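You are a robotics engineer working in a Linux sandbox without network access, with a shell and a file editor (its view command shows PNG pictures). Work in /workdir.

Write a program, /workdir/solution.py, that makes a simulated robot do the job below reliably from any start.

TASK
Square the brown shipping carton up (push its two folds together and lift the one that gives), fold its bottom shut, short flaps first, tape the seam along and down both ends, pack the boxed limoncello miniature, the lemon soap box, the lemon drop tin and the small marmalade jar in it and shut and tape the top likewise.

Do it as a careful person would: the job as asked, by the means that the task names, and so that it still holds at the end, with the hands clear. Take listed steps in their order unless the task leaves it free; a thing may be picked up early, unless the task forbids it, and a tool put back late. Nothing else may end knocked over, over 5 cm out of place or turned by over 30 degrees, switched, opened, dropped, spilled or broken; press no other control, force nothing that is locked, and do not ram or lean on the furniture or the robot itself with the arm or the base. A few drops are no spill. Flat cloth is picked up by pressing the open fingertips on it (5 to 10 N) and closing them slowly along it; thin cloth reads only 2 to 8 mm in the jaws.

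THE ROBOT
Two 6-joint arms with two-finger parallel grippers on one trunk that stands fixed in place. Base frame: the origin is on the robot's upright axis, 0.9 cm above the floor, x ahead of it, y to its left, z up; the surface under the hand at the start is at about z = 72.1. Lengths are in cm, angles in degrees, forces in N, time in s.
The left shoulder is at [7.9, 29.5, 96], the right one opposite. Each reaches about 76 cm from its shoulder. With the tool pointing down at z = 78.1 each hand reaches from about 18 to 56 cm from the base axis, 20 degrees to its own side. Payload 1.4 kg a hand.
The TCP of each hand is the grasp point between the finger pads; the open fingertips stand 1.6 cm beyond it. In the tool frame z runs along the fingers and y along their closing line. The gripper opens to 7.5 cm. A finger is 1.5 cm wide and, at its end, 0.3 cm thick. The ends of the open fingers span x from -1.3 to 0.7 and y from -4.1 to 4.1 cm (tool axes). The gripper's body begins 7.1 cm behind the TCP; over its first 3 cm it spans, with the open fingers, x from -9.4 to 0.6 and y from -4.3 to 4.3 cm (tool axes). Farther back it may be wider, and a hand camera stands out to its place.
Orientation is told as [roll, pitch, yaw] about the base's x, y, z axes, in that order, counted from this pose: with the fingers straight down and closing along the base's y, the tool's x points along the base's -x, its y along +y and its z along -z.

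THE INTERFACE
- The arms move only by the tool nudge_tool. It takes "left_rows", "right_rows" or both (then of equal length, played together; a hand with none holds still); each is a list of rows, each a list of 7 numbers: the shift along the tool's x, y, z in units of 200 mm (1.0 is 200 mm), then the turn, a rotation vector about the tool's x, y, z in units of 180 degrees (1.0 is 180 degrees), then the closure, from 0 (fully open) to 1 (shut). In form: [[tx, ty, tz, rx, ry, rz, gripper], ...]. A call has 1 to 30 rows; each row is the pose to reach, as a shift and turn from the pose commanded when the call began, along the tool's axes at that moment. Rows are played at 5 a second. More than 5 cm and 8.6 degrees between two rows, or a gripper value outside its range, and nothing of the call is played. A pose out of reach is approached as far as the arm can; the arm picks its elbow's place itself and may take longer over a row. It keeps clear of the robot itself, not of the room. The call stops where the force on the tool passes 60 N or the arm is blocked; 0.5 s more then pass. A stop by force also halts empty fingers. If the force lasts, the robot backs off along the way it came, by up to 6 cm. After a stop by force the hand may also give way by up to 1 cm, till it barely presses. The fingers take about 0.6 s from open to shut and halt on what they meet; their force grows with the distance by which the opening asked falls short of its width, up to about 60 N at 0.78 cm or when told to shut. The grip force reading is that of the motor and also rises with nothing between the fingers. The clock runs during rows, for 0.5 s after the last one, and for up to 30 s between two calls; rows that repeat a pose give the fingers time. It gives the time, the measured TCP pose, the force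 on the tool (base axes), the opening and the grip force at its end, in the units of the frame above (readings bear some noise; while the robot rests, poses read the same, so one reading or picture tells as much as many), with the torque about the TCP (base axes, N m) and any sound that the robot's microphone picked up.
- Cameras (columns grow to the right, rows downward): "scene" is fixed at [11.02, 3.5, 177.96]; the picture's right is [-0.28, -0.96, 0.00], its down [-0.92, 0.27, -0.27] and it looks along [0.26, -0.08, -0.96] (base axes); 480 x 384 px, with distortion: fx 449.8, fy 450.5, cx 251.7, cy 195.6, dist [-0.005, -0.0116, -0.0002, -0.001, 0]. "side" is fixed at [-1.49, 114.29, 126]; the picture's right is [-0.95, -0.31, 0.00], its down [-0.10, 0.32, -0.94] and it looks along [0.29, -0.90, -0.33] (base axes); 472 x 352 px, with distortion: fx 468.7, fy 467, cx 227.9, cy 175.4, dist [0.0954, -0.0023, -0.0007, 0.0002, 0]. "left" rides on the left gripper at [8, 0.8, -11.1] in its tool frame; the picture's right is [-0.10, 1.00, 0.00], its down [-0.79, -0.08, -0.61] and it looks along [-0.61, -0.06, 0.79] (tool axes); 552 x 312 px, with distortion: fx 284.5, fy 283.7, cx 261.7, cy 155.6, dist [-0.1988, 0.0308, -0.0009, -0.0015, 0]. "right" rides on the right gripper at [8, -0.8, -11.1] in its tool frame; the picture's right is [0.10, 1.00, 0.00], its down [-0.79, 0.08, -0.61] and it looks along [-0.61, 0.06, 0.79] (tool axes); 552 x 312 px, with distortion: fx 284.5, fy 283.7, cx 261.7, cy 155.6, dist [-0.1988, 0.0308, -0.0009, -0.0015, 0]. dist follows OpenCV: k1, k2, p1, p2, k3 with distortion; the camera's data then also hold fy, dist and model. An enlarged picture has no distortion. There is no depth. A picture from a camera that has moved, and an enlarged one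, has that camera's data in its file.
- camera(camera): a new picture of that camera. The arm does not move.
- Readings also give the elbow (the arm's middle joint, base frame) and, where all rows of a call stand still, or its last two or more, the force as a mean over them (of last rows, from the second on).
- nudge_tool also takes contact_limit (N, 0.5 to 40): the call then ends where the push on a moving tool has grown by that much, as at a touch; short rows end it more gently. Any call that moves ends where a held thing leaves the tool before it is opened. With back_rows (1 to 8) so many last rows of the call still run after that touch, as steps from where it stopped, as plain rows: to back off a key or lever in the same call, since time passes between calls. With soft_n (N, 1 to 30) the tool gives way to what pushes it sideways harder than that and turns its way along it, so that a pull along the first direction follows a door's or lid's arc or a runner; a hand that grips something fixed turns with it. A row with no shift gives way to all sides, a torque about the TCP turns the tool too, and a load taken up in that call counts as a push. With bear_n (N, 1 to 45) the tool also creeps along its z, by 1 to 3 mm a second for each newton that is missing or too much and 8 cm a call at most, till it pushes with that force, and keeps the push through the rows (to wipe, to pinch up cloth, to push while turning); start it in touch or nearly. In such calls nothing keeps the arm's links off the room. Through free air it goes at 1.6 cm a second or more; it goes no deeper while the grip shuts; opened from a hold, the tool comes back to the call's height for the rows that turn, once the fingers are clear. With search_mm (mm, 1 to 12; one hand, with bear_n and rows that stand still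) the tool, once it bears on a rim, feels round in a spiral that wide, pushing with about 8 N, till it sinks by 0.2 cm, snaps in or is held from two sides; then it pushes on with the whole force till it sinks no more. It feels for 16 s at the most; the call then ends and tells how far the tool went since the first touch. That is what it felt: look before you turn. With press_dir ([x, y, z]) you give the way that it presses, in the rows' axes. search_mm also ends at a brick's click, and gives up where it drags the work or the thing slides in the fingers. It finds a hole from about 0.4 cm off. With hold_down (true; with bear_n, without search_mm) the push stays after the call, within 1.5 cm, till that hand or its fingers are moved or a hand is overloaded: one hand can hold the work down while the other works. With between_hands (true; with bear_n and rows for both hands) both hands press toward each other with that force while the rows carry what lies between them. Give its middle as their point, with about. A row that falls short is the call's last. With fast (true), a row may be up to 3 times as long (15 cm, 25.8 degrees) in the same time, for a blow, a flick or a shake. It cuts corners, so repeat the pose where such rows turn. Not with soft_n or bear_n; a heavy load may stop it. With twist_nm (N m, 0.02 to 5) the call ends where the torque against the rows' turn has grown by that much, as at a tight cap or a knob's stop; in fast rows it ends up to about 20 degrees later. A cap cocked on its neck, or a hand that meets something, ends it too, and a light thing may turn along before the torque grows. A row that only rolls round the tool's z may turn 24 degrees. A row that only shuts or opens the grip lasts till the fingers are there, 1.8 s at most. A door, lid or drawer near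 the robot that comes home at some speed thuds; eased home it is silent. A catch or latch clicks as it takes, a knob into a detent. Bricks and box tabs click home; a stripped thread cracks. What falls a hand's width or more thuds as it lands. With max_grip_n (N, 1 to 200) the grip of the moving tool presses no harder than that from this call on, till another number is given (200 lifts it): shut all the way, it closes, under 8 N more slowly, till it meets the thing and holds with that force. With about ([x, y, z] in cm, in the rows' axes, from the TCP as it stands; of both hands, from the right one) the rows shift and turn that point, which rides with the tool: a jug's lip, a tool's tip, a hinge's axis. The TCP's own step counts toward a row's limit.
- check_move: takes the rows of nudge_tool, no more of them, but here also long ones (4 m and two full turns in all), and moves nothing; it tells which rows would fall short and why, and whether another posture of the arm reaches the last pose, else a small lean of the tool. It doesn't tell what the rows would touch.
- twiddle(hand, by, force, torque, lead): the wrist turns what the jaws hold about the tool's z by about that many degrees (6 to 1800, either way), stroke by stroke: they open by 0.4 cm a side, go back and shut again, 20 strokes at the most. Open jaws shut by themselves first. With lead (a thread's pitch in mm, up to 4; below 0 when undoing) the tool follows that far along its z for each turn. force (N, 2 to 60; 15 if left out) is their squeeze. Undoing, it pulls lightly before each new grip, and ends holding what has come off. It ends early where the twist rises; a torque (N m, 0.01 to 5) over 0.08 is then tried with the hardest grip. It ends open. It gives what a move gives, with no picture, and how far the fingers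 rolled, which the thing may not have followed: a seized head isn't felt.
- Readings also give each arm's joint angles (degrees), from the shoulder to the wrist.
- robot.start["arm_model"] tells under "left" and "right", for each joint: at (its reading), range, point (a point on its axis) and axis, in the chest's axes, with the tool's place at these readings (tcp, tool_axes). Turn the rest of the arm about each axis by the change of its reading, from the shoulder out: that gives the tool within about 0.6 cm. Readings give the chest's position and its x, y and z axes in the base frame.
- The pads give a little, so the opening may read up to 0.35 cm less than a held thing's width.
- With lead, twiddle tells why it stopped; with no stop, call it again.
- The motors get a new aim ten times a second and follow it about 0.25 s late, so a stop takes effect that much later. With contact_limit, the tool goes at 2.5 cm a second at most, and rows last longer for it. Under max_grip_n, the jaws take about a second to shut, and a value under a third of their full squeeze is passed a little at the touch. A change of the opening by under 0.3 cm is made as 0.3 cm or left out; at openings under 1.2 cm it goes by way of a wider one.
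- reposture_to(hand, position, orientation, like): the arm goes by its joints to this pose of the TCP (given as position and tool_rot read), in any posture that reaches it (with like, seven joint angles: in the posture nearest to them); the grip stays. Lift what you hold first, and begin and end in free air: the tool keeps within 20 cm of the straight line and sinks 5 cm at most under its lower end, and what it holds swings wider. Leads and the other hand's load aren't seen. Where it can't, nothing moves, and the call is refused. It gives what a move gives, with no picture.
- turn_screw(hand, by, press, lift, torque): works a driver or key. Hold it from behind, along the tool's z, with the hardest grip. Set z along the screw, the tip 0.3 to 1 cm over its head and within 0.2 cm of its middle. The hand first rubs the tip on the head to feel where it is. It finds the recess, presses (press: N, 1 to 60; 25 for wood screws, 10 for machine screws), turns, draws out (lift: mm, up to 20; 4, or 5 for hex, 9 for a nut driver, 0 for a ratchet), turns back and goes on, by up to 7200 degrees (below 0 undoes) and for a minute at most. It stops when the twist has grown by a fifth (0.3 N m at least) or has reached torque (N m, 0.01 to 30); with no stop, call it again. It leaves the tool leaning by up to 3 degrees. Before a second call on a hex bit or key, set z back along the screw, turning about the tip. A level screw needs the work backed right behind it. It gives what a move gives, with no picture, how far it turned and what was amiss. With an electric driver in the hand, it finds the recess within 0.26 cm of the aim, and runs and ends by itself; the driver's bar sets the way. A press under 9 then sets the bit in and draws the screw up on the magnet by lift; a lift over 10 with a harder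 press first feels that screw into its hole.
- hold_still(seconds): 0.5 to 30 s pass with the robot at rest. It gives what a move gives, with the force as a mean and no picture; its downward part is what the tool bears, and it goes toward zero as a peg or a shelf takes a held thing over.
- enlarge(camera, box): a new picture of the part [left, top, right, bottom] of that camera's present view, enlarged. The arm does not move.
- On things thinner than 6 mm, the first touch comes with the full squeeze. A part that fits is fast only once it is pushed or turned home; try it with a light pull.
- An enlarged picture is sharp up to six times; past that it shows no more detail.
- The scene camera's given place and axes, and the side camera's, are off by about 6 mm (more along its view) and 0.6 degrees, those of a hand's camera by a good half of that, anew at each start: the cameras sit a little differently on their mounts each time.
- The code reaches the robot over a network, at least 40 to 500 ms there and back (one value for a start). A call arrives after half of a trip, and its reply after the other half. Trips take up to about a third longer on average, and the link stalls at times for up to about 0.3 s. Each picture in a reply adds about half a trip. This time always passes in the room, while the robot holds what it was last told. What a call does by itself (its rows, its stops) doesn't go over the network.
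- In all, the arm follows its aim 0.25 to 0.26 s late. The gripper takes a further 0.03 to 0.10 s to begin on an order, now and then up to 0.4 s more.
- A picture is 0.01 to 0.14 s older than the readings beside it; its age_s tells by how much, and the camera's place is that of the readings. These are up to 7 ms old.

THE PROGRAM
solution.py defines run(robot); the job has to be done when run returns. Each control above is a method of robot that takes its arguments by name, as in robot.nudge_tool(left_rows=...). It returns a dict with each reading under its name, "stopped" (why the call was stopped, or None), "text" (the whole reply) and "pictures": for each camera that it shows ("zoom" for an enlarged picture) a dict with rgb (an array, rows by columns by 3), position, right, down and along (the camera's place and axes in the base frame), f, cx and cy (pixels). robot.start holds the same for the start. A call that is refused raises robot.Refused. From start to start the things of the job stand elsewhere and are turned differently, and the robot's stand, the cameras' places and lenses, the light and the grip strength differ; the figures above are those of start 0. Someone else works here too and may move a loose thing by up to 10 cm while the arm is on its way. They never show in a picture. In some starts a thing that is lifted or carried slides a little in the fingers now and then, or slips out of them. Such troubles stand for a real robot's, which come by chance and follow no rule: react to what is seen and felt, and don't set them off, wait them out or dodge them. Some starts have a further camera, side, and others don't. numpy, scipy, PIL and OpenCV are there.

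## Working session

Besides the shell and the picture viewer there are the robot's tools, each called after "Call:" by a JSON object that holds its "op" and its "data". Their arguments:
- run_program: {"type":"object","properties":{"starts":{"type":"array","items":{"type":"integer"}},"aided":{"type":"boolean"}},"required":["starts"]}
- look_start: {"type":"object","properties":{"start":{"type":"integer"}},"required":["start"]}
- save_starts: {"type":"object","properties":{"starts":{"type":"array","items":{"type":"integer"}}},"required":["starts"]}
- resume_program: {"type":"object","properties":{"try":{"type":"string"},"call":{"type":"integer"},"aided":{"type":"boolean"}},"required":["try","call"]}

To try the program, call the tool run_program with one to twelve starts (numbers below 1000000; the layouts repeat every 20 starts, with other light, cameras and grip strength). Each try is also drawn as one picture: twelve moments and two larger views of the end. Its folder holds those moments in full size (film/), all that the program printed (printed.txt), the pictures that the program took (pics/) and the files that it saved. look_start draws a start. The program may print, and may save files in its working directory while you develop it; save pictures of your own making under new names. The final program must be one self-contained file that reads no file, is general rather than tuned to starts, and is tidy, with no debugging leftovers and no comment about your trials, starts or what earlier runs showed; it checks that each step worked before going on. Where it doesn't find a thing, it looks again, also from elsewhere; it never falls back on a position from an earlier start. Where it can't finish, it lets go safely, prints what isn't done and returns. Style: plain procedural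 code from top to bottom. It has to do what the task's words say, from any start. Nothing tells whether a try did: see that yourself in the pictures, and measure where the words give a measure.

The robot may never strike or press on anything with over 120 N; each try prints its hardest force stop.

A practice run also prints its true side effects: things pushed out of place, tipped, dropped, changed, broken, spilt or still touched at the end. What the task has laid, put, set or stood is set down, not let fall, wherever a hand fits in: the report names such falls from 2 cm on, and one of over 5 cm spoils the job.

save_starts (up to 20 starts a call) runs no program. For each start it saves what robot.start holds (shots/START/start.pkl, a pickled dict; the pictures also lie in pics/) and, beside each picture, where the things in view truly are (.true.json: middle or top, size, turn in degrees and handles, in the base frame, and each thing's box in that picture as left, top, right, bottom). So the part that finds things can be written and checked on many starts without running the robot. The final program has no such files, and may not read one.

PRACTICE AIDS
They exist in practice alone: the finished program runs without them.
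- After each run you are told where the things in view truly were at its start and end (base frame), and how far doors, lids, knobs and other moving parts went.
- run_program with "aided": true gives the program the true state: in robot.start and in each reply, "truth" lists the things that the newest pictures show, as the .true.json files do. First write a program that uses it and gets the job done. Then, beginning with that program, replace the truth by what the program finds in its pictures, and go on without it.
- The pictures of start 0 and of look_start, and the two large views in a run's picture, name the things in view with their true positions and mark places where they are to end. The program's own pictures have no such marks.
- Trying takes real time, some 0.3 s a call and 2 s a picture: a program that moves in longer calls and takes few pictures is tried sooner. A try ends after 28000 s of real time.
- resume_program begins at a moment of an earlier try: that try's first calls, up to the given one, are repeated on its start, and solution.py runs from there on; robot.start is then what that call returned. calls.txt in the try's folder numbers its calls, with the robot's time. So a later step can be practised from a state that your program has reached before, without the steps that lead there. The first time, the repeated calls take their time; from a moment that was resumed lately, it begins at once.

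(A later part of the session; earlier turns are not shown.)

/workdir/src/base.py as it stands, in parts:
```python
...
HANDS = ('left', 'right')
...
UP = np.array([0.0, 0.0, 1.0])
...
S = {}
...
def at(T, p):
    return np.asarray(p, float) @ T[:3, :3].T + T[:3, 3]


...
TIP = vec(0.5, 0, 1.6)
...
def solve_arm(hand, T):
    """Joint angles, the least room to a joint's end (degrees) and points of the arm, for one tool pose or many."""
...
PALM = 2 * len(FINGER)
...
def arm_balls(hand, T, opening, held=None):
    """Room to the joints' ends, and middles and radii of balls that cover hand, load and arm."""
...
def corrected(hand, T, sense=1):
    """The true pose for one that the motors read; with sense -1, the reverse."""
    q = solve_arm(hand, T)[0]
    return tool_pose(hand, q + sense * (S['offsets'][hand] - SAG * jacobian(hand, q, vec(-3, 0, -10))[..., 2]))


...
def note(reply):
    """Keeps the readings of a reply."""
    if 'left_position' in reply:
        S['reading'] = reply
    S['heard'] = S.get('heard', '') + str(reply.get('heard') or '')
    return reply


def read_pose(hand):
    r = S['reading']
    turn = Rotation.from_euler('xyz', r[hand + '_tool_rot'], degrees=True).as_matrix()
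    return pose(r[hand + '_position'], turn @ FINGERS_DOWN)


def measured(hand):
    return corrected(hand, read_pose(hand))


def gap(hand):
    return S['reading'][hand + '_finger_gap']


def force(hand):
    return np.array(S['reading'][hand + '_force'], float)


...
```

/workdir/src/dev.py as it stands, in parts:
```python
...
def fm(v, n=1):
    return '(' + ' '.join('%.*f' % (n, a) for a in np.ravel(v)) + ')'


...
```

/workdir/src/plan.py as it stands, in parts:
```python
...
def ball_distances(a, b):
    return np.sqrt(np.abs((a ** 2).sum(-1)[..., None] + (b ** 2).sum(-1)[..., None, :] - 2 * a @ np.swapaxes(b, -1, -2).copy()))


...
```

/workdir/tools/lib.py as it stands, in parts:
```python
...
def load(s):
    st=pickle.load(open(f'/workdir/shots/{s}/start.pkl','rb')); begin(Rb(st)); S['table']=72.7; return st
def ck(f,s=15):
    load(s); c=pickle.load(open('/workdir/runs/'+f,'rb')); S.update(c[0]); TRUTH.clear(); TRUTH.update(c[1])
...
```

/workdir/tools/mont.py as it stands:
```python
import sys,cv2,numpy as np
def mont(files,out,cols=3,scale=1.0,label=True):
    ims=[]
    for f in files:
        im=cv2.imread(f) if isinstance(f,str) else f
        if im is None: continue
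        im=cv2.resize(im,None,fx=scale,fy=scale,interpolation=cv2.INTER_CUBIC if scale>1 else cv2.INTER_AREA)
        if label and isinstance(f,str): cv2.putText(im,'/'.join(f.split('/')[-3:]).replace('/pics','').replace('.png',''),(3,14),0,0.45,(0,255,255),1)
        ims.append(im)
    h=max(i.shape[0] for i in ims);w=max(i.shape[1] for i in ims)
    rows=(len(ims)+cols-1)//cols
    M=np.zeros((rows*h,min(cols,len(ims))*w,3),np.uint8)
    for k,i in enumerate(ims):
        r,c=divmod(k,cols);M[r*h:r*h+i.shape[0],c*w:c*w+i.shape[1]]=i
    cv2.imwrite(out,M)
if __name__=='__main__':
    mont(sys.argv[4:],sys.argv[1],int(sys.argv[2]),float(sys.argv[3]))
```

```bash
cd /workdir && for s in 0 1 2 3 4 18 19 5 7 13; do echo "=== $s"; grep -v "^ *\[[0-9]*\] heard" runs/080_start$s/log.txt | grep -m2 -B2 -A1 "^Trouble: \(a \|the tape\|the right\)" | grep -v "^Trouble\|^--" | cut -c1-330; done
```

```text
=== 0
   tape [4, 0, 9, 1] False True 26
[410] tape_end: (47 -14 -37) a87 (91 88) sh0.61 | a88 bb=90 fb=90
   FAILED [410] tape_end:1800
   tape [3, 1, 10, 1] False True 26
   [463] stopped in row 9 (right hand): the held thing left the tool; the commanded pose is now the measured one
   FAILED [463] play:312 < move:330 < lay_gun:1653 < tape_end:1795
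=== 1
   squaring place (44 -32 -116) 5.8 room 2.3; now (43 -34 -117) 5.4
   [74] left hand out of reach, approached as far as the arm can: row 2 (row 2: the arm would meet the other arm; short by 2.9 cm and 2.0 degrees)
   FAILED [74] play:305 < travel:467 < push_folds:1181 < square_up:1237
=== 2
   limoncello right take 2.0 put -0.1 pitch -12
   [489] right hand out of reach, approached as far as the arm can: row 22 (row 22: the arm would meet the other arm; short by 1.4 cm and 2.0 degrees)
   FAILED [489] play:305 < travel:467 < transfer:1888 < pack_thing:1955 < pack_goods:1974
   FAILED [491] _answer:54 < call:68 < call:2063 < play:303 < grip:343 < release:1869 < let_go:1995
   [494] left hand out of reach, approached as far as the arm can: row 1 (row 1: the arm would meet the other arm; short by 1.4 cm and 0.0 degrees)
   FAILED [494] play:305 < move:330 < release:1871 < let_go:1995
=== 3
   gun grip 2.17
   [291] right hand out of reach, approached as far as the arm can: row 3 (row 3: the arm would meet the other arm; short by 0.4 cm and 0.0 degrees)
   FAILED [291] play:305 < move:330 < roll:1674 < tape_seam:1710 < tape_end:1793
   FAILED [293] _answer:54 < call:68 < call:2063 < play:303 < grip:343 < release:1869 < let_go:1995
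   [297] left hand out of reach, approached as far as the arm can: row 13 (row 13: joint 4 at its end (1 is at the shoulder); short by 1.1 cm and 2.0 degrees)
   FAILED [297] play:305 < travel:467 < park:902 < let_go:1996
=== 4
   gun grip 2.18
   [318] stopped in row 15 (left hand): the arm was blocked (hand on something outside); the commanded pose is now the measured one
   FAILED [318] play:310 < move:330 < hold_shut:1561 < tape_seam:1703 < tape_end:1793
   gun grip 2.18
   [337] stopped in row 15 (left hand): the arm was blocked (hand on something outside); the commanded pose is now the measured one
   FAILED [337] play:310 < move:330 < hold_shut:1561 < tape_seam:1703 < tape_end:1793
=== 18
   gun grip 2.18
   [323] left hand out of reach, approached as far as the arm can: row 11 (row 11: the arm would meet the other arm; short by 1.1 cm and 2.0 degrees) | the left forearm leant on something, up to 5 N
   FAILED [323] play:305 < move:330 < tape_seam:1708 < tape_end:1793
   FAILED [325] _answer:54 < call:68 < call:2063 < play:303 < grip:343 < release:1869 < let_go:1995
   [328] left hand out of reach, approached as far as the arm can: row 1 (row 1: the arm would meet the other arm; short by 1.1 cm and 0.0 degrees) | the left forearm leant on something, up to 5 N
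   FAILED [328] play:305 < move:330 < release:1871 < let_go:1995
=== 19
   gun grip 2.18
   [753] right hand out of reach, approached as far as the arm can: row 2 (row 2: the arm would meet the other arm; short by 0.6 cm and 1.0 degrees)
   FAILED [753] play:305 < move:330 < roll:1674 < tape_seam:1710 < tape_end:1793
   FAILED [755] _answer:54 < call:68 < call:2063 < play:303 < grip:343 < release:1869 < let_go:1995
   [759] left hand out of reach, approached as far as the arm can: row 16 (row 16: joint 4 at its end (1 is at the shoulder); short by 3.1 cm and 5.0 degrees)
   FAILED [759] play:305 < travel:467 < park:902 < let_go:1996
=== 5
   close gun 0.62 (-0.5 -0.3) 2
   [951] stopped in row 1 (right hand): the force on the tool passed its limit at 117 N (the readings are from after the stop); the commanded pose is now the measured one
   FAILED [951] play:310 < grip:343 < swing_gun:1595 < put_gun_back:1645
=== 7
   gun move [-16.   4.  20.] room 5.0
   [889] stopped in row 5 (right hand): the force on the tool passed its limit at 97 N (the readings are from after the stop); the commanded pose is now the measured one
   FAILED [889] play:310 < move:330 < follow:337 < swing_gun:1594 < take_gun:1623 < tape_end:1792
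=== 13
   squaring place (40 -28 -116) 5.0 room 2.8; now (40 -28 -116) 5.0
   [252] stopped in row 13 (right hand): the force on the tool passed its limit at 60 N (the readings are from after the stop); the commanded pose is now the measured one
   FAILED [252] play:310 < move:330 < squeeze:1189 < push_folds:1194 < square_up:1237
   squaring place (40 -29 -118) 4.9 room 2.5; now (40 -29 -118) 4.9
   unreachable ('(28.2 -49.5 73.4)', '(-44 29 133 5 82 -15)', '42')
   FAILED [505] within_reach:245 < play:289 < move:330 < push_folds:1184 < square_up:1237
```

View /workdir/runs/080_start11/film.png

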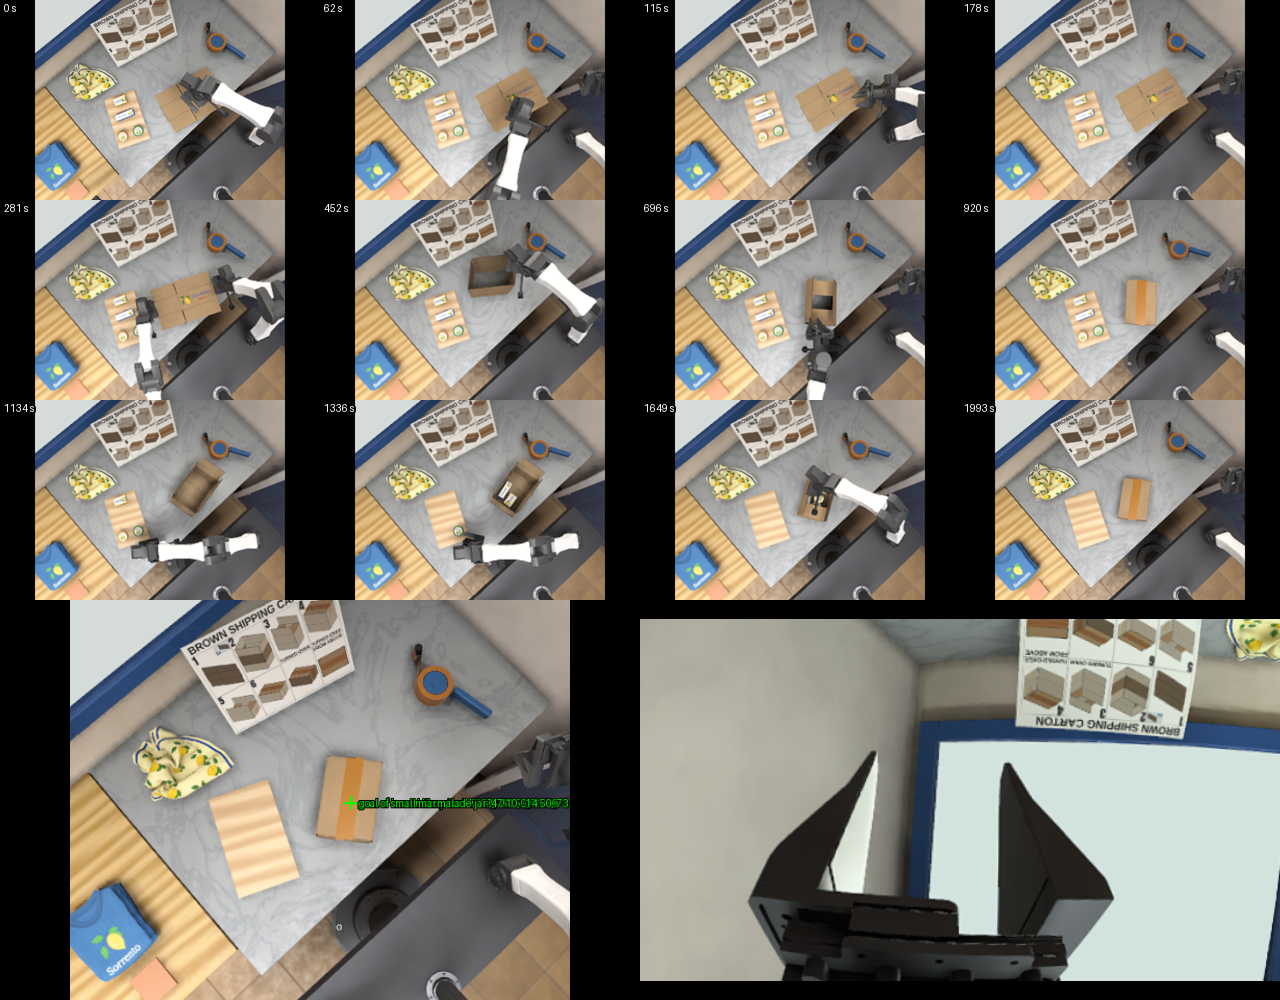

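```bash
cd /workdir && for s in 2 5 7 12; do echo "=== $s"; sed -n '/CHECKPOINT 2/,/CHECKPOINT 3/p' runs/080_start$s/log.txt | head -19 | cut -c1-150; done
```

```text
=== 2
CHECKPOINT 2 call 124 clock 337.8
[136] carry r 0.4 3-8 to (42 -28 -95): (43 -27 -97) a85  sh0.75 | a85 
[152] carry r 2.0 0-9 to (38 -22 -57): (38 -22 -58) a85  sh0.66 | a85 
[169] bend: (38 -22 -58) a85 (30 29) sh0.64 | a86 lb=28 rb=28
[191] pair (2 5): (39 -23 -59) a87 (67 69) sh0.61 | a87 lb=66 rb=67
[198] crease r 2.1/2.1: (38 -21 -61) a87  sh0.62 | a87 lb=83
[205] crease r 2.1/2.1: (38 -23 -58) a87  sh0.56 | a87 lb=83 rb=83
[222] bend: (38 -24 -58) a90 (20 20) sh0.71 | a90 bb=20 fb=20 lb=83 rb=83
[242] pair (3 4): (41 -22 -57) a89 (49 22) sh0.75 | a89 bb=21 fb=49 rb=86
[262] pair (2 3): (39 -23 -54) a88 (51 23) sh0.77 | a87 bb=22 fb=52
[282] pair (0 3): (37 -24 -54) a88 (52 22) sh0.76 | a87 bb=22 fb=52
[302] pair (0 3): (35 -25 -58) a88 (52 22) sh0.72 | a88 bb=21 fb=52
Trouble: the bottom flaps do not stay folded
   FAILED [302] fold_flaps:1760 < shut_bottom:1771
[304] take_stock: (35 -25 -58) a88 (52 22) sh0.72 | a88 bb=21 fb=52
[324] pair (10 5): (34 -25 -59) a88 (52 45) sh0.67 | a87 bb=44 fb=52
CHECKPOINT 3 call 325 clock 711.5
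=== 5
CHECKPOINT 2 call 140 clock 400.3
[154] carry r 1.5 2-9 to (43 -10 -137): (48 -10 -154) a73  sh0.61 | a71 
[170] carry l -2.7 0-9 to (44 -15 -53): (41 -16 -73) a90  sh0.63 | a94 
[186] carry r 2.0 0-9 to (44 -15 -53): (44 -15 -55) a92  sh0.83 | a92 
[203] bend: (44 -15 -54) a91 (28 30) sh0.71 | a91 lb=28 rb=28
[225] pair (2 5): (44 -15 -53) a90 (70 63) sh0.77 | a90 lb=64 rb=63
[232] crease r 1.9/2.1: (43 -14 -57) a88  sh0.73 | a88 lb=86
[239] crease r 2.1/2.1: (43 -15 -53) a88  sh0.67 | a87 lb=85 rb=96
[256] bend: (44 -16 -52) a90 (18 21) sh0.75 | a91 bb=20 fb=19 lb=86 rb=83
[276] pair (1 3): (44 -16 -53) a89 (50 21) sh0.88 | a89 bb=21 fb=49 rb=86
[296] pair (0 2): (44 -16 -53) a88 (51 20) sh0.88 | a88 bb=21 fb=50
[316] pair (1 3): (44 -16 -54) a88 (51 20) sh0.88 | a87 bb=21 fb=50
[336] pair (2 3): (43 -17 -55) a87 (51 21) sh0.88 | a87 bb=21 fb=50
Trouble: the bottom flaps do not stay folded
   FAILED [336] fold_flaps:1760 < shut_bottom:1771
[338] take_stock: (43 -17 -55) a87 (51 20) sh0.86 | a87 bb=21 fb=50
[358] pair (4 3): (43 -17 -55) a87 (51 21) sh0.84 | a88 bb=21 fb=50
[378] pair (2 2): (43 -17 -55) a87 (51 21) sh0.84 | a88 bb=21 fb=50
[398] pair (3 4): (43 -17 -55) a87 (51 23) sh0.87 | a88 bb=23 fb=50
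=== 7
CHECKPOINT 2 call 174 clock 539.1
[187] carry r 0.8 2-8 to (49 -3 -113): (59 -6 -110) a85  sh0.49 WIDE | a83 
[203] carry r 1.7 0-9 to (44 -15 -53): (47 -13 -67) a97  sh0.53 | a98 
[219] carry r 1.9 0-9 to (44 -15 -53): (44 -13 -47) a92  sh0.49 | a90 
[236] bend: (44 -12 -46) a91 (32 29) sh0.50 | a89 lb=28 rb=29
[258] pair (2 4): (45 -12 -45) a89 (70 64) sh0.61 | a89 lb=67 rb=64
[265] crease r 1.9/2.1: (45 -12 -44) a88  sh0.58 | a89 
[272] crease r 2.0/2.1: (44 -12 -45) a88  sh0.59 | a88 rb=85
[289] bend: (45 -12 -45) a88 (20 24) sh0.59 | a88 bb=22 fb=21
[309] pair (0 4): (45 -12 -47) a87 (50 24) sh0.63 | a87 bb=22 fb=50
[329] pair (1 3): (45 -12 -47) a88 (50 24) sh0.61 | a87 bb=22 fb=50
[349] pair (9 4): (45 -12 -47) a88 (50 30) sh0.61 | a87 bb=29 fb=50
[368] pair (4 3): (45 -12 -46) a88 (49 30) sh0.57 | a88 bb=29 fb=50
Trouble: the bottom flaps do not stay folded
   FAILED [368] fold_flaps:1760 < shut_bottom:1771
[370] take_stock: (45 -12 -46) a88 (50 30) sh0.64 | a88 bb=29 fb=50
[389] pair (5 5): (45 -12 -46) a88 (52 48) sh0.57 | a88 bb=48 fb=50
CHECKPOINT 3 call 390 clock 964.0
=== 12
CHECKPOINT 2 call 154 clock 462.5
[166] carry r -1.5 3-8 to (44 -30 -119): (40 -26 -112) a74  sh0.68 | a75 
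[178] carry r -1.3 3-8 to (40 -30 -97): (52 -29 -102) a72  sh0.63 WIDE | a73 
[194] carry r 2.0 0-9 to (41 -28 -62): (46 -27 -84) a90  sh0.56 | a92 
[210] carry r 2.0 0-9 to (41 -28 -62): (42 -28 -60) a87  sh0.70 | a87 
[227] bend: (42 -31 -61) a85 (28 31) sh0.64 | a85 lb=25 rb=-1
[249] pair (16 16): (43 -31 -59) a87 (65 46) sh0.55 | a87 bt=9 lb=41 rb=46
[269] pair (10 9): (44 -30 -55) a88 (65 86) sh0.66 | a88 bt=8 lb=74 rb=85
   [272] stopped in row 8 (right hand): the held thing left the tool; the commanded pose is now the measured one
[277] crease r 2.1/2.1: (43 -30 -60) a88  sh0.64 | a87 bt=7 lb=100
[284] crease r 2.1/2.1: (42 -31 -53) a88  sh0.65 | a87 bt=7
[302] bend: (42 -31 -53) a88 (19 23) sh0.83 | a88 bb=23 bt=8 fb=20
[324] pair (0 4): (42 -31 -53) a88 (50 24) sh0.82 | a87 bb=23 bt=6 fb=50
[346] pair (2 4): (42 -31 -53) a88 (51 24) sh0.81 | a87 bb=23 bt=6 fb=51
[368] pair (1 4): (42 -31 -53) a88 (51 24) sh0.83 | a87 bb=23 bt=6 fb=51
[390] pair (1 3): (42 -31 -53) a88 (51 23) sh0.81 | a88 bb=23 bt=6 fb=51
Trouble: the bottom flaps do not stay folded
   FAILED [390] fold_flaps:1760 < shut_bottom:1771
[392] take_stock: (42 -31 -53) a88 (51 23) sh0.82 | a88 bb=23 bt=6 fb=51
```

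```bash
cd /workdir && cat tools/lib.py tools/lg.py tools/film.py; ls runs/080_start5 | head -50 | tr '\n' ' '; ls runs/080_start5/pics | wc -l
```

```text
import sys,os
sys.path.insert(0,'/workdir/tools')
from mont import mont
for _p in os.environ.get('PARTS','base plan see spot find survey square handle tape close pack dev').split(): exec(compile(open(f'/workdir/src/{_p}.py').read(),_p,'exec'))
def draw(view,boxes,camera=None,im=None,col=None):
    im=view['rgb'][:,:,::-1].astype(np.uint8).copy() if im is None else im
    camera=view['pose'] if camera is None else camera
    w,l,n,c=edge_marks(view,camera,boxes)
    if len(w):
        for p,k in zip(project(view,mark_places(boxes,w,l),camera)[0],np.abs(c).argmax(1)): cv2.circle(im,tuple((p*8).round().astype(int)),6,col or [(0,0,255),(0,255,0),(255,0,0)][k],-1,cv2.LINE_AA,3)
    cv2.drawContours(im,cv2.findContours(view['hidden'],cv2.RETR_LIST,cv2.CHAIN_APPROX_NONE)[0],-1,(255,255,0),1)
    return im
class Rb:
    def __init__(s,st): s.start=st
def load(s):
    st=pickle.load(open(f'/workdir/shots/{s}/start.pkl','rb')); begin(Rb(st)); S['table']=72.7; return st
def ck(f,s=15):
    load(s); c=pickle.load(open('/workdir/runs/'+f,'rb')); S.update(c[0]); TRUTH.clear(); TRUTH.update(c[1])
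def refresh(v):
    v['rgb']=v['rgb'].astype(np.float32); soft=np.log(cv2.GaussianBlur(v['rgb'],(0,0),0.6)+8)
    v['warmth'],v['light']=soft[...,0]-soft[...,2],soft[...,:2].mean(-1)
    if v['owner']=='scene': paint(v['hidden'], v, at(PLATE[0], CUBE * (PLATE[1] + 0.5)))
    return v
def survey_of(s):
    load(s); V,T,K,z=pickle.load(open(f'/workdir/runs/0{68 if s<12 else 69}_start{s}/survey.pkl','rb'))
    for v in V.values(): refresh(v)
    L=pickle.load(open('/workdir/tools/lay.pkl','rb'))[s]
    return V,{**L['T'],**T},L
def mapim(a):
    a=np.asarray(a)
    if a.dtype==bool: a=a*255
    a=np.clip(a,0,255).astype(np.uint8)
    a=np.dstack([a]*3) if a.ndim==2 else a[:,:,::-1]
    return a[::-1,::-1].copy()
def mp(p): return (int(MAP.shape[1]-1-(p[1]-MAP[0,0,1])/MAP_CELL),int(MAP.shape[0]-1-(p[0]-MAP[0,0,0])/MAP_CELL))
import glob
def sight(f):
    load(15); V,args,s,T,n=pickle.load(open(f,'rb')); S.update(s); TRUTH.clear(); TRUTH.update(T); S['robot'].n=n
    return [refresh(v) for v in V],args
"""lg.py RUN FROM TO: tips (measured, aim, force) in the carton frame of the last sight before FROM"""
exec(open('/workdir/tools/lib.py').read())
import glob
d=glob.glob('/workdir/runs/%s*'%sys.argv[1])[0]; a0,b0=int(sys.argv[2]),int(sys.argv[3])
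f=[f for f in sorted(glob.glob(d+'/sight_*.pkl')) if int(f[-8:-4])>a0][0]
load(15); S.update(pickle.load(open(f,'rb'))[2]); K=S['carton']
for n,r,a in pickle.load(open(d+'/log.pkl','rb')):
  if a0<=n<=b0:
    note(r); print(n,' | '.join(fm(at(inv(K)@measured(h),TIP))+fm(at(inv(K)@a[h],TIP))+fm(force(h)@K[:3,:3],0) for h in HANDS))
    if n==b0: print([fm((inv(K)@measured(h))[:3,[0,2]].T,2) for h in HANDS])
import sys,glob
sys.path.insert(0,'/workdir/tools');from mont import mont
d=sorted(glob.glob('/workdir/runs/*'),key=lambda s:int(s.split('/')[-1].split('_')[0]))[-1] if len(sys.argv)<5 else glob.glob('/workdir/runs/%s*'%sys.argv[4])[0]
fs=eval('sorted(glob.glob(d+"/film/*"))['+sys.argv[3]+']')
mont(fs,'/workdir/view/a.png',int(sys.argv[1]),float(sys.argv[2]))
calls.txt ck_1.pkl ck_2.pkl ck_3.pkl ck_4.pkl ck_5.pkl ck_6.pkl ck_7.pkl ck_8.pkl close_0422.pkl close_0435.pkl close_0549.pkl close_0567.pkl close_0590.pkl close_0608.pkl close_0631.pkl close_0649.pkl close_0672.pkl close_0690.pkl close_0838.pkl close_0890.pkl close_0943.pkl film film.png log.pkl log.txt pics printed.txt sight_0110.pkl sight_0120.pkl sight_0130.pkl sight_0139.pkl sight_0154.pkl sight_0170.pkl sight_0186.pkl sight_0203.pkl sight_0225.pkl sight_0232.pkl sight_0239.pkl sight_0256.pkl sight_0276.pkl sight_0296.pkl sight_0316.pkl sight_0336.pkl sight_0338.pkl sight_0358.pkl sight_0378.pkl sight_0398.pkl sight_0418.pkl sight_0485.pkl 228
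```

```bash
cd /workdir && python3 tools/lg.py 080_start5 258 273; python3 tools/lg.py 080_start7 378 386
```

```text
258 (-0.2 -10.3 8.5)(0.1 -10.3 8.3)(-3 1 -2) | (0.1 -10.5 -8.6)(-0.1 -10.1 -8.5)(1 -1 1)
259 (-0.0 -10.3 7.3)(0.1 -10.8 7.1)(3 -1 1) | (0.0 -10.9 -7.5)(-0.1 -10.8 -7.3)(-1 1 -1)
260 (-0.0 -10.2 6.3)(-0.0 -10.6 6.1)(-2 -0 -1) | (0.0 -10.9 -6.6)(0.0 -10.8 -6.4)(-1 -1 -1)
261 (0.1 -10.3 6.0)(0.1 -10.5 5.7)(9 -0 4) | (-0.0 -10.7 -6.0)(0.0 -10.6 -5.6)(-2 2 -3)
262 (0.1 -10.0 5.8)(-0.1 -10.0 4.8)(2 -1 2) | (-0.1 -10.5 -5.7)(0.1 -10.3 -4.7)(-1 -1 -3)
263 (0.2 -9.8 5.6)(-0.5 -8.9 3.4)(1 -2 3) | (-0.2 -10.3 -5.3)(0.3 -9.9 -3.6)(-1 -2 -5)
264 (0.1 -9.2 5.6)(-1.4 -7.0 1.7)(1 -3 6) | (-0.2 -10.0 -4.9)(0.6 -9.2 -2.5)(-4 -4 -9)
265 (-0.2 -7.9 5.6)(-2.6 -4.6 0.4)(2 -4 6) | (-0.2 -9.6 -4.4)(0.8 -8.2 -1.7)(-1 -6 -7)
266 (-0.3 -7.3 5.1)(-3.4 -2.8 0.0)(5 -6 8) | (-0.1 -7.8 -3.4)(1.0 -6.8 -1.3)(-0 -5 -3)
267 (-0.8 -5.5 5.8)(-3.8 -1.5 0.3)(1 -4 7) | (-0.1 -6.9 -3.8)(0.8 -5.9 -1.9)(-0 -5 -4)
268 (-0.8 -4.9 6.0)(-2.9 -1.9 1.3)(-3 -3 5) | (-0.2 -6.4 -3.8)(0.6 -5.2 -2.6)(-0 -6 -2)
269 (-0.5 -5.1 6.0)(-1.6 -3.2 2.2)(1 -2 5) | (-0.1 -5.8 -3.8)(0.4 -4.5 -3.2)(0 -6 -0)
270 (-0.0 -5.3 5.8)(-0.8 -4.1 2.7)(5 -2 6) | (-0.1 -5.3 -3.9)(0.2 -3.9 -3.8)(-1 -6 1)
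271 (0.2 -5.6 5.8)(-0.4 -4.8 2.7)(4 -0 5) | (-0.2 -5.3 -3.9)(0.2 -4.2 -3.6)(1 -5 -0)
272 (0.2 -5.6 5.8)(-0.4 -4.8 2.7)(-0 -0 3) | (-0.2 -5.3 -3.9)(0.2 -4.4 -3.5)(-0 -3 -2)
273 (0.1 -10.8 5.6)(0.1 -10.4 5.4)(-5 2 -2) | (0.0 -10.3 -5.3)(-0.1 -10.4 -5.4)(2 -1 2)
['(-0.24 0.14 -0.96 0.74 0.66 -0.09)', '(-0.98 -0.04 -0.22 -0.10 0.96 0.25)']
378 (0.3 -8.9 3.9)(-0.6 -7.2 2.2)(-1 -2 3) | (-0.3 -8.1 -3.0)(-0.2 -7.7 -2.7)(-2 -2 -3)
379 (0.3 -8.3 3.4)(-1.1 -5.8 1.8)(1 -4 3) | (-0.4 -7.6 -2.8)(-0.2 -7.0 -2.7)(-1 -2 -3)
380 (0.3 -8.0 3.2)(-1.3 -4.5 1.8)(-2 -5 2) | (-0.4 -7.1 -2.6)(-0.3 -6.4 -2.8)(-1 -1 -2)
381 (0.3 -7.4 2.9)(-1.8 -2.8 1.9)(2 -7 3) | (-0.3 -6.9 -2.6)(-0.3 -5.9 -2.9)(0 -3 -1)
382 (0.3 -6.4 2.7)(-2.3 -1.2 2.4)(6 -7 2) | (-0.3 -6.4 -2.4)(-0.3 -5.1 -3.2)(-1 -3 -0)
383 (0.3 -5.6 2.8)(-2.3 -0.4 3.0)(3 -6 1) | (-0.3 -5.9 -2.3)(-0.4 -4.5 -3.6)(-3 -3 -3)
384 (0.2 -5.5 2.8)(-2.2 -0.6 3.0)(1 -5 1) | (-0.2 -5.8 -2.3)(-0.4 -4.3 -3.7)(-2 -4 -1)
385 (0.3 -5.3 2.7)(-1.9 -1.0 3.0)(5 -8 2) | (-0.3 -5.8 -2.3)(-0.4 -4.2 -3.8)(-0 -4 0)
386 (0.3 -10.4 5.3)(0.3 -10.4 5.4)(-4 2 -2) | (-0.2 -10.2 -5.2)(-0.3 -10.4 -5.4)(1 0 2)
['(-0.58 0.13 -0.81 0.65 0.67 -0.36)', '(-1.00 0.05 0.07 0.07 0.96 0.27)']
```

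```bash
cd /workdir; grep -h -m1 "carry .* [0-3]-[89] to" runs/080_start*/log.txt | cut -c1-120; echo; for s in 0 2 5 7 11 19; do echo == $s; sed -n '/CHECKPOINT 4/,/CHECKPOINT 5/p' runs/080_start$s/log.txt | grep "carry\|lay_\|pair" | cut -c1-120; done; echo; sed -n '/CHECKPOINT 1/,$p' runs/080_start1/log.txt | head -16 | cut -c1-150
```

```text
[133] carry r 0.8 2-8 to (46 -15 -116): (46 -14 -113) a86  sh0.58 | a86 
[145] carry r 1.4 2-9 to (46 -15 -127): (57 -21 -125) a78  sh0.67 WIDE | a78 
[166] carry r -1.5 3-8 to (44 -30 -119): (40 -26 -112) a74  sh0.68 | a75 
[155] carry l -0.2 3-9 to (44 -17 -71): (44 -18 -70) a84  sh0.66 | a83 
[134] carry r 1.4 2-9 to (47 -16 -130): (50 -17 -133) a79  sh0.74 | a79 
[136] carry r 0.4 3-8 to (42 -28 -95): (43 -27 -97) a85  sh0.75 | a85 
[136] carry r 1.1 2-8 to (45 -18 -119): (46 -16 -118) a82  sh0.72 | a82 
[134] carry r 1.4 2-9 to (45 -11 -124): (47 -10 -125) a85  sh0.58 | a83 
[154] carry r 1.5 2-9 to (43 -10 -137): (48 -10 -154) a73  sh0.61 | a71 
[187] carry r 0.8 2-8 to (49 -3 -113): (59 -6 -110) a85  sh0.49 WIDE | a83 

== 0
[540] lay_carton: (51 -10 -26) a86  sh0.59 | a91 
[552] lay_carton: (53 -9 -17) a86  sh0.56 | a87  OFF 2.5 7
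[564] lay_carton: (47 -2 -8) a87  sh0.59 WIDE | a87  OFF 0.7 4
[579] carry r 1.8 1-9 to (45 -10 7): (44 -10 7) a87  sh0.42 | a88 
[598] pair (5 5): (44 -11 6) a87 (-27 -23) sh0.58 | a87 lt=-28 rt=-24
[614] carry r 2.2 0-9 to (43 -28 -80): (43 -28 -77) a88  sh0.64 | a87 
== 2
[404] lay_carton: (36 -25 -54) a88  sh0.54 | a87 
[418] carry r -0.3 2-9 to (36 -25 -69): (36 -26 -69) a87  sh0.58 | a88 
[437] pair (3 5): (36 -26 -69) a87 (-29 -29) sh0.72 | a88 lt=-29 rt=-27
[453] carry l 2.4 0-9 to (43 -28 -80): (43 -28 -80) a87  sh0.73 | a87 
== 5
[498] lay_carton: (45 -16 -56) a87  sh0.63 | a88 
[510] carry r 0.5 3-8 to (45 -16 -71): (52 -11 -70) a88  sh0.57 | a87 
[529] pair (3 4): (52 -11 -70) a88 (-26 -27) sh0.67 | a88 lt=-27 rt=-28
[545] carry l 2.3 0-9 to (43 -28 -80): (44 -28 -80) a88  sh0.67 | a87 
== 7
[469] lay_carton: (48 -11 -51) a87  sh0.62 | a49  OFF 5.0 0
[484] carry l 1.2 2-9 to (48 -11 -36): (53 -4 -38) a87  sh0.57 | a88  OFF 2.4 14
[503] pair (2 6): (53 -4 -38) a87 (-29 -23) sh0.72 | a88 lt=-30 rt=-23
[519] carry l 2.4 0-9 to (42 -23 -76): (44 -22 -74) a88  sh0.54 | a88 
== 11
[362] lay_carton: (45 -15 -43) a88  sh0.75 | a89 
[375] carry r 1.3 2-8 to (45 -15 -58): (46 -13 -56) a89  sh0.48 | a88 
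[394] pair (4 5): (46 -13 -56) a89 (-27 -26) sh0.64 | a89 lt=-27 rt=-26
[410] carry r 2.3 0-9 to (43 -28 -80): (44 -28 -79) a88  sh0.75 | a88 
== 19
[393] lay_carton: (49 -17 -54) a89  sh0.63 | a87 
[408] carry l 1.0 2-9 to (49 -17 -54): (49 -16 -56) a87  sh0.56 | a87 
[427] pair (3 6): (49 -16 -54) a87 (-29 -26) sh0.70 | a87 lt=-27 rt=-25
[443] carry l 2.4 0-9 to (44 -24 -76): (45 -24 -76) a87  sh0.69 | a87 

CHECKPOINT 1 call 72 clock 328.2
   squaring place (44 -32 -116) 5.8 room 2.3; now (43 -34 -117) 5.4
   [74] left hand out of reach, approached as far as the arm can: row 2 (row 2: the arm would meet the other arm; short by 2.9 cm and 2.0 degrees)
Trouble: a hand fell short
   FAILED [74] play:305 < travel:467 < push_folds:1181 < square_up:1237
[82] take_stock: (39 -41 -117) a3  sh0.99 | a2 
   squaring place (44 -32 -116) 5.8 room 2.3; now (43 -34 -117) 5.4
[107] push_folds: (41 -38 -116) a32  sh0.89 | a32 
[119] overbend: (45 -32 -113) a87  sh0.73 | a85 
CHECKPOINT 2 call 120 clock 476.5
Trouble: the carton is not to be seen
   FAILED [132] see_carton:1297 < carry_carton:1358 < stand_carton:1414 < shut_bottom:1764
Trouble: the carton is not to be seen
   FAILED [134] see_carton:1297 < take_stock:2011
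Trouble: the carton is not to be seen
   FAILED [151] see_carton:1297 < carry_carton:1358 < shift_carton:1365 < shut_bottom:1766
```

```bash
cd /workdir && cat > tools/lb.py <<'EOF'
"""lb.py RUN FROM TO [hands]: tips (measured, aim, force) in the base frame"""
exec(open('/workdir/tools/lib.py').read())
d=glob.glob('/workdir/runs/%s'%sys.argv[1])[0]; a0,b0=int(sys.argv[2]),int(sys.argv[3]); hs=[h for h in HANDS if h[0] in (sys.argv[4] if len(sys.argv)>4 else 'lr')]
ck(d[14:]+'/ck_1.pkl')
for n,r,a in pickle.load(open(d+'/log.pkl','rb')):
  if a0<=n<=b0:
    note(r); print(n,' | '.join(fm(at(measured(h),TIP)-S['table']*UP)+'e'+fm(at(a[h],TIP)-at(measured(h),TIP))+'F'+fm(force(h),0)+(' g%.1f q'%gap(h)+fm(r[h+'_joint angles'] if h+'_joint angles' in r else solve_arm(h,measured(h))[0],0) if len(hs)==1 else '') for h in hs))
EOF
python3 tools/lb.py 080_start7 175 185 r; echo; python3 tools/lb.py 080_start12 167 176 r; echo; python3 tools/lb.py 080_start7 884 889 r;  echo; python3 tools/lb.py 080_start5 942 951 r
```

```text
175 (33.8 -1.6 15.0)e(0.0 -0.1 -0.2)F(1 0 1) g6.5 q(65 23 0 156 -73 123 -65)
176 (41.8 -2.9 21.8)e(0.2 0.2 0.8)F(-2 -2 -2) g6.5 q(50 8 0 145 -48 108 -70)
177 (41.9 -3.0 22.0)e(0.2 0.3 0.6)F(0 -0 0) g0.3 q(49 8 0 145 -47 108 -71)
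178 (43.7 -3.3 24.4)e(0.2 0.1 0.7)F(-0 1 -5) g0.3 q(45 2 0 135 -24 102 -64)
179 (45.7 -3.7 27.0)e(0.2 0.1 0.8)F(-3 -2 -1) g0.3 q(40 1 0 120 -3 95 -57)
180 (47.7 -4.2 28.2)e(0.3 0.1 0.5)F(-3 -2 -4) g0.3 q(35 5 0 107 12 88 -52)
181 (50.0 -4.9 28.5)e(0.0 0.2 0.1)F(-5 -3 -3) g0.3 q(30 12 0 93 24 81 -48)
182 (52.8 -5.7 28.2)e(-0.8 0.4 -0.5)F(-6 -2 -4) g0.3 q(26 21 0 79 35 76 -46)
183 (55.4 -6.6 27.5)e(-1.5 0.6 -1.6)F(-6 -3 -2) g0.3 q(22 31 0 63 46 70 -44)
184 (54.4 -6.0 26.5)e(-0.5 0.0 -0.5)F(2 1 0) g6.5 q(22 32 0 64 46 68 -42)
185 (56.0 -6.8 27.0)e(-0.0 0.1 -0.1)F(-5 -2 -2) g6.5 q(20 37 0 53 53 66 -44)

167 (28.5 -14.8 13.8)e(0.1 -0.3 -0.1)F(0 0 1) g6.5 q(71 8 0 147 5 149 -17)
168 (37.4 -20.2 24.0)e(0.3 0.2 0.5)F(-0 0 -2) g6.5 q(45 -13 0 142 5 134 -52)
169 (37.5 -20.3 24.0)e(0.3 0.3 0.4)F(-0 1 -0) g0.3 q(45 -14 0 142 5 134 -52)
170 (39.0 -20.8 26.6)e(0.4 -0.1 0.6)F(1 1 -1) g0.3 q(37 -14 0 129 24 122 -53)
171 (41.3 -21.9 27.9)e(0.0 -0.0 0.2)F(-5 -2 -4) g0.3 q(29 -8 0 115 36 110 -56)
172 (43.7 -22.7 28.5)e(-0.5 -0.1 -0.4)F(-2 -2 -3) g0.3 q(22 0 0 102 47 101 -60)
173 (46.1 -23.9 28.3)e(-1.1 0.2 -0.9)F(-2 -2 -0) g0.3 q(16 10 0 87 58 94 -64)
174 (48.5 -25.6 27.2)e(-1.7 1.1 -1.5)F(2 0 2) g0.3 q(12 22 0 72 69 90 -70)
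175 (47.4 -24.7 26.3)e(-0.6 0.2 -0.5)F(0 -1 1) g6.5 q(12 23 0 72 71 87 -68)
176 (48.8 -25.4 27.0)e(0.1 0.1 -0.1)F(-7 0 -4) g6.5 q(10 28 0 63 77 86 -69)

885 (52.5 -31.4 10.2)e(0.3 1.0 -2.0)F(-8 -2 8) g6.0 q(-8 50 0 62 67 90 75)
886 (52.3 -31.4 9.7)e(0.4 1.0 -8.5)F(-3 -5 31) g6.0 q(-8 50 0 64 66 89 74)
887 (51.6 -31.5 9.6)e(1.1 1.2 -8.4)F(-6 -6 30) g4.2 q(-9 50 0 64 67 88 74)
888 (51.2 -31.6 9.6)e(-3.2 1.8 -8.4)F(0 -10 34) g4.2 q(-10 40 0 81 52 86 77)
889 (52.0 -32.4 9.4)e(-11.0 4.2 -12.2)F(-6 -2 5) g3.8 q(-10 37 0 89 41 88 73)

942 (33.2 -56.1 8.4)e(-0.0 -0.1 -0.2)F(3 -1 0) g6.0 q(-38 35 0 95 50 91 -62)
944 (33.0 -56.2 2.5)e(0.1 -0.0 -1.3)F(-2 0 6) g6.0 q(-38 42 0 99 40 91 -62)
945 (32.8 -56.5 1.9)e(0.3 0.3 -0.7)F(-0 1 3) g2.2 q(-38 43 0 99 40 92 -62)
946 (32.4 -56.2 2.0)e(-0.2 0.3 -0.8)F(-3 -0 6) g2.2 q(-38 42 0 100 38 92 -58)
947 (31.8 -56.1 1.8)e(-0.6 1.0 -1.4)F(2 -2 9) g2.2 q(-40 42 0 101 37 92 -53)
948 (31.4 -55.9 1.7)e(-1.3 1.8 -1.8)F(2 -3 10) g2.2 q(-40 41 0 103 35 91 -48)
949 (31.0 -55.5 1.7)e(-2.4 2.7 -2.2)F(3 -4 12) g2.2 q(-40 40 0 104 34 92 -44)
950 (30.8 -55.4 1.7)e(-3.2 3.5 -2.5)F(4 -3 16) g2.2 q(-41 40 0 105 34 91 -43)
951 (29.2 -53.8 0.3)e(-1.7 1.9 -1.1)F(1 -2 -1) g5.6 q(-40 42 0 106 35 91 -43)
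```

```bash
cd /workdir && cat > tools/aa.py <<'EOF'
exec(open('/workdir/tools/lib.py').read())
import re
names=['f']*PALM+['palm']*9+['body1','body2','knob','cam1','cam2','cam3','CAM']+['up1','up2','up3','elbow','fo0','fo1','fo2','fo3','fo4','bend','w1','w2','wrist']
def near(L,R,gl,gr):
    _,a,ra=arm_balls('left',L,gl); _,b,rb=arm_balls('right',R,gr)
    D=ball_distances(a,b)-ra[:,None]-rb; i,k=np.unravel_index(D.argmin(),D.shape); return '%.1f %s-%s'%(D.min(),names[i],names[k]),D.min()
for d in sorted(glob.glob('/workdir/runs/%s_*'%sys.argv[1])):
    ck(d[14:]+'/ck_1.pkl'); ev=[(int(a),b) for a,b in re.findall(r'\[(\d+)\] (\w+ hand out of reach.*other arm; short by [\d.]+)',open(d+'/log.txt').read())]
    L={n:(r,a) for n,r,a in pickle.load(open(d+'/log.pkl','rb'))}
    out=[]
    for n,(r,a) in L.items():
        if ev and n>ev[0][0]: break
        note(r); g=gap('left'),gap('right')
        out.append((near(*[corrected(h,a[h],-1) for h in HANDS],*g),near(*[read_pose(h) for h in HANDS],*g),n))
    if ev: print(d[-7:],'EVENT',ev[0][0],ev[0][1][:5],ev[0][1][-3:],'aim',out[-1][0][0],'read',out[-1][1][0],end=' ; '); out.pop()
    else: print(d[-7:],end=' ')
    m=min(out,key=lambda o:o[0][1]); m2=min(out,key=lambda o:o[1][1]); print('ok min aim',m[0][0],m[2],'read',m2[1][0],m2[2])
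EOF
python3 tools/aa.py 080
```

```text
_start0 EVENT 956 left  1.2 aim 2.2 w2-palm read 1.0 w2-f ; ok min aim 3.0 w2-palm 378 read 1.2 w2-f 955
_start1 EVENT 74 left  2.9 aim -1.8 w2-f read -0.2 palm-f ; ok min aim 1.2 palm-f 73 read 1.4 palm-f 73
start11 ok min aim 3.4 w2-palm 765 read 2.7 w2-f 316
start12 ok min aim 3.4 f-f 445 read 4.4 f-palm 238
start13 ok min aim 9.0 w1-up1 494 read 8.9 w1-up1 494
start18 EVENT 323 left  1.1 aim 1.9 w2-palm read 0.4 w2-f ; ok min aim 5.5 f-f 292 read 0.6 w2-f 322
start19 EVENT 753 right 0.6 aim 4.5 fo0-f read 6.1 fo1-f ; ok min aim 1.9 f-f 269 read 2.8 f-f 710
_start2 EVENT 489 right 1.4 aim -4.3 CAM-w2 read -0.0 CAM-palm ; ok min aim 2.4 f-f 252 read 2.4 f-f 317
_start3 EVENT 291 right 0.4 aim 5.0 fo0-f read 6.2 fo1-f ; ok min aim 4.0 f-f 231 read 4.4 f-palm 181
_start4 ok min aim 2.7 elbow-f 291 read 3.1 w2-palm 275
_start5 ok min aim 3.4 f-palm 855 read 3.4 w2-f 854
_start7 ok min aim 2.8 f-f 319 read 3.3 w2-f 423
```

```bash
cd /workdir && grep -v "^ *seek\|^   limo\|^   soap\|^   jar\|^   tin" runs/080_start7/log.txt | sed -n '/CHECKPOINT 3/,/CHECKPOINT 4/p;/CHECKPOINT 5/,$p' | head -32 | cut -c1-140; ls runs/080_start7/pics | grep png | sed -n '/^88[0-9]/p' | head; cat tools/mont.py
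```

```text
CHECKPOINT 3 call 390 clock 964.0
   gun move [-4.  0. 30.] room 12.9
   close gun 0.56 (-0.7 -0.5) 2
   close gun 0.64 (0.5 0.0) 1
   gun grip 2.18
   [446] heard: snap
   tape [4, 1, 10, 3] True True 26
[456] tape_end: (45 -12 -46) a88 (90 90) sh0.58 | a88 bb=90 fb=90
CHECKPOINT 4 call 457 clock 1131.9
CHECKPOINT 5 call 688 clock 1607.6
[705] carry l 2.4 0-9 to (42 -18 -83): (42 -20 -83) a88  sh0.74 | a88 
[722] bend: (42 -20 -84) a88 (31 30) sh0.62 | a88 lt=27 rt=29
[743] pair (2 4): (42 -20 -83) a88 (64 62) sh0.62 | a88 lt=63 rt=60
[750] crease r 2.0/2.1: (42 -20 -83) a88  sh0.67 | a88 rt=85
[769] bend: (42 -20 -84) a88 (23) sh0.77 | a88 ft=24 lt=88 rt=85
[785] carry r 2.4 0-9 to (47 -14 -50): (49 -21 -50) a88  sh0.48 | a88 ft=16 lt=87 rt=85
[801] carry r 2.4 0-9 to (47 -14 -50): (50 -21 -50) a88  sh0.43 | a88 ft=14 rt=84
[817] carry r 2.4 0-9 to (47 -14 -50): (50 -20 -50) a88  sh0.43 | a88 ft=14 rt=84
[826] bend: (50 -20 -50) a89 (19 21) sh0.61 | a89 bt=21 ft=18 rt=85
[846] pair (0 6): (50 -20 -50) a89 (25 47) sh0.73 | a90 bt=47 ft=24
[865] pair (5 5): (50 -20 -50) a89 (49 49) sh0.81 | a89 bt=48 ft=48 lt=87
CHECKPOINT 6 call 866 clock 1949.5
   gun move [-2. -4.  0.] room 4.9
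   close gun 0.45 (-0.2 -0.7) 16
   gun move [-16.   4.  20.] room 5.0
   close gun 0.67 (0.3 0.3) 134
   gun move [-16.   4.  20.] room 5.0
   [889] stopped in row 5 (right hand): the force on the tool passed its limit at 97 N (the readings are from after the stop); the commanded
Trouble: a hand met something
   FAILED [889] play:310 < move:330 < follow:337 < swing_gun:1594 < take_gun:1623 < tape_end:1792
[894] take_stock: (50 -20 -50) a89 (49 39) sh0.81 | a89 bt=39 ft=48 lt=87 rt=86
   gun move [-12.  -6.  10.] room 5.8
887_zoom.png
import sys,cv2,numpy as np
def mont(files,out,cols=3,scale=1.0,label=True):
    ims=[]
    for f in files:
        im=cv2.imread(f) if isinstance(f,str) else f
        if im is None: continue
        im=cv2.resize(im,None,fx=scale,fy=scale,interpolation=cv2.INTER_CUBIC if scale>1 else cv2.INTER_AREA)
        if label and isinstance(f,str): cv2.putText(im,'/'.join(f.split('/')[-3:]).replace('/pics','').replace('.png',''),(3,14),0,0.45,(0,255,255),1)
        ims.append(im)
    h=max(i.shape[0] for i in ims);w=max(i.shape[1] for i in ims)
    rows=(len(ims)+cols-1)//cols
    M=np.zeros((rows*h,min(cols,len(ims))*w,3),np.uint8)
    for k,i in enumerate(ims):
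        r,c=divmod(k,cols);M[r*h:r*h+i.shape[0],c*w:c*w+i.shape[1]]=i
    cv2.imwrite(out,M)
if __name__=='__main__':
    mont(sys.argv[4:],sys.argv[1],int(sys.argv[2]),float(sys.argv[3]))
```

```bash
cd /workdir && ls runs/080_start7/pics/*.png | sed -n '/\/8[0-9][0-9]_/p;/\/78/p' | xargs -n1 basename | tr '\n' ' '; f=$(ls runs/080_start7/pics/*.png | sed -n '/\/78/p;/\/8[67][0-9]_/p' | head -6); python3 tools/mont.py view/a.png 3 0.8 $f
```

```text
781_zoom.png 802_zoom.png 809_zoom.png 829_zoom.png 845_zoom.png 861_zoom.png 878_zoom.png 887_zoom.png 
```

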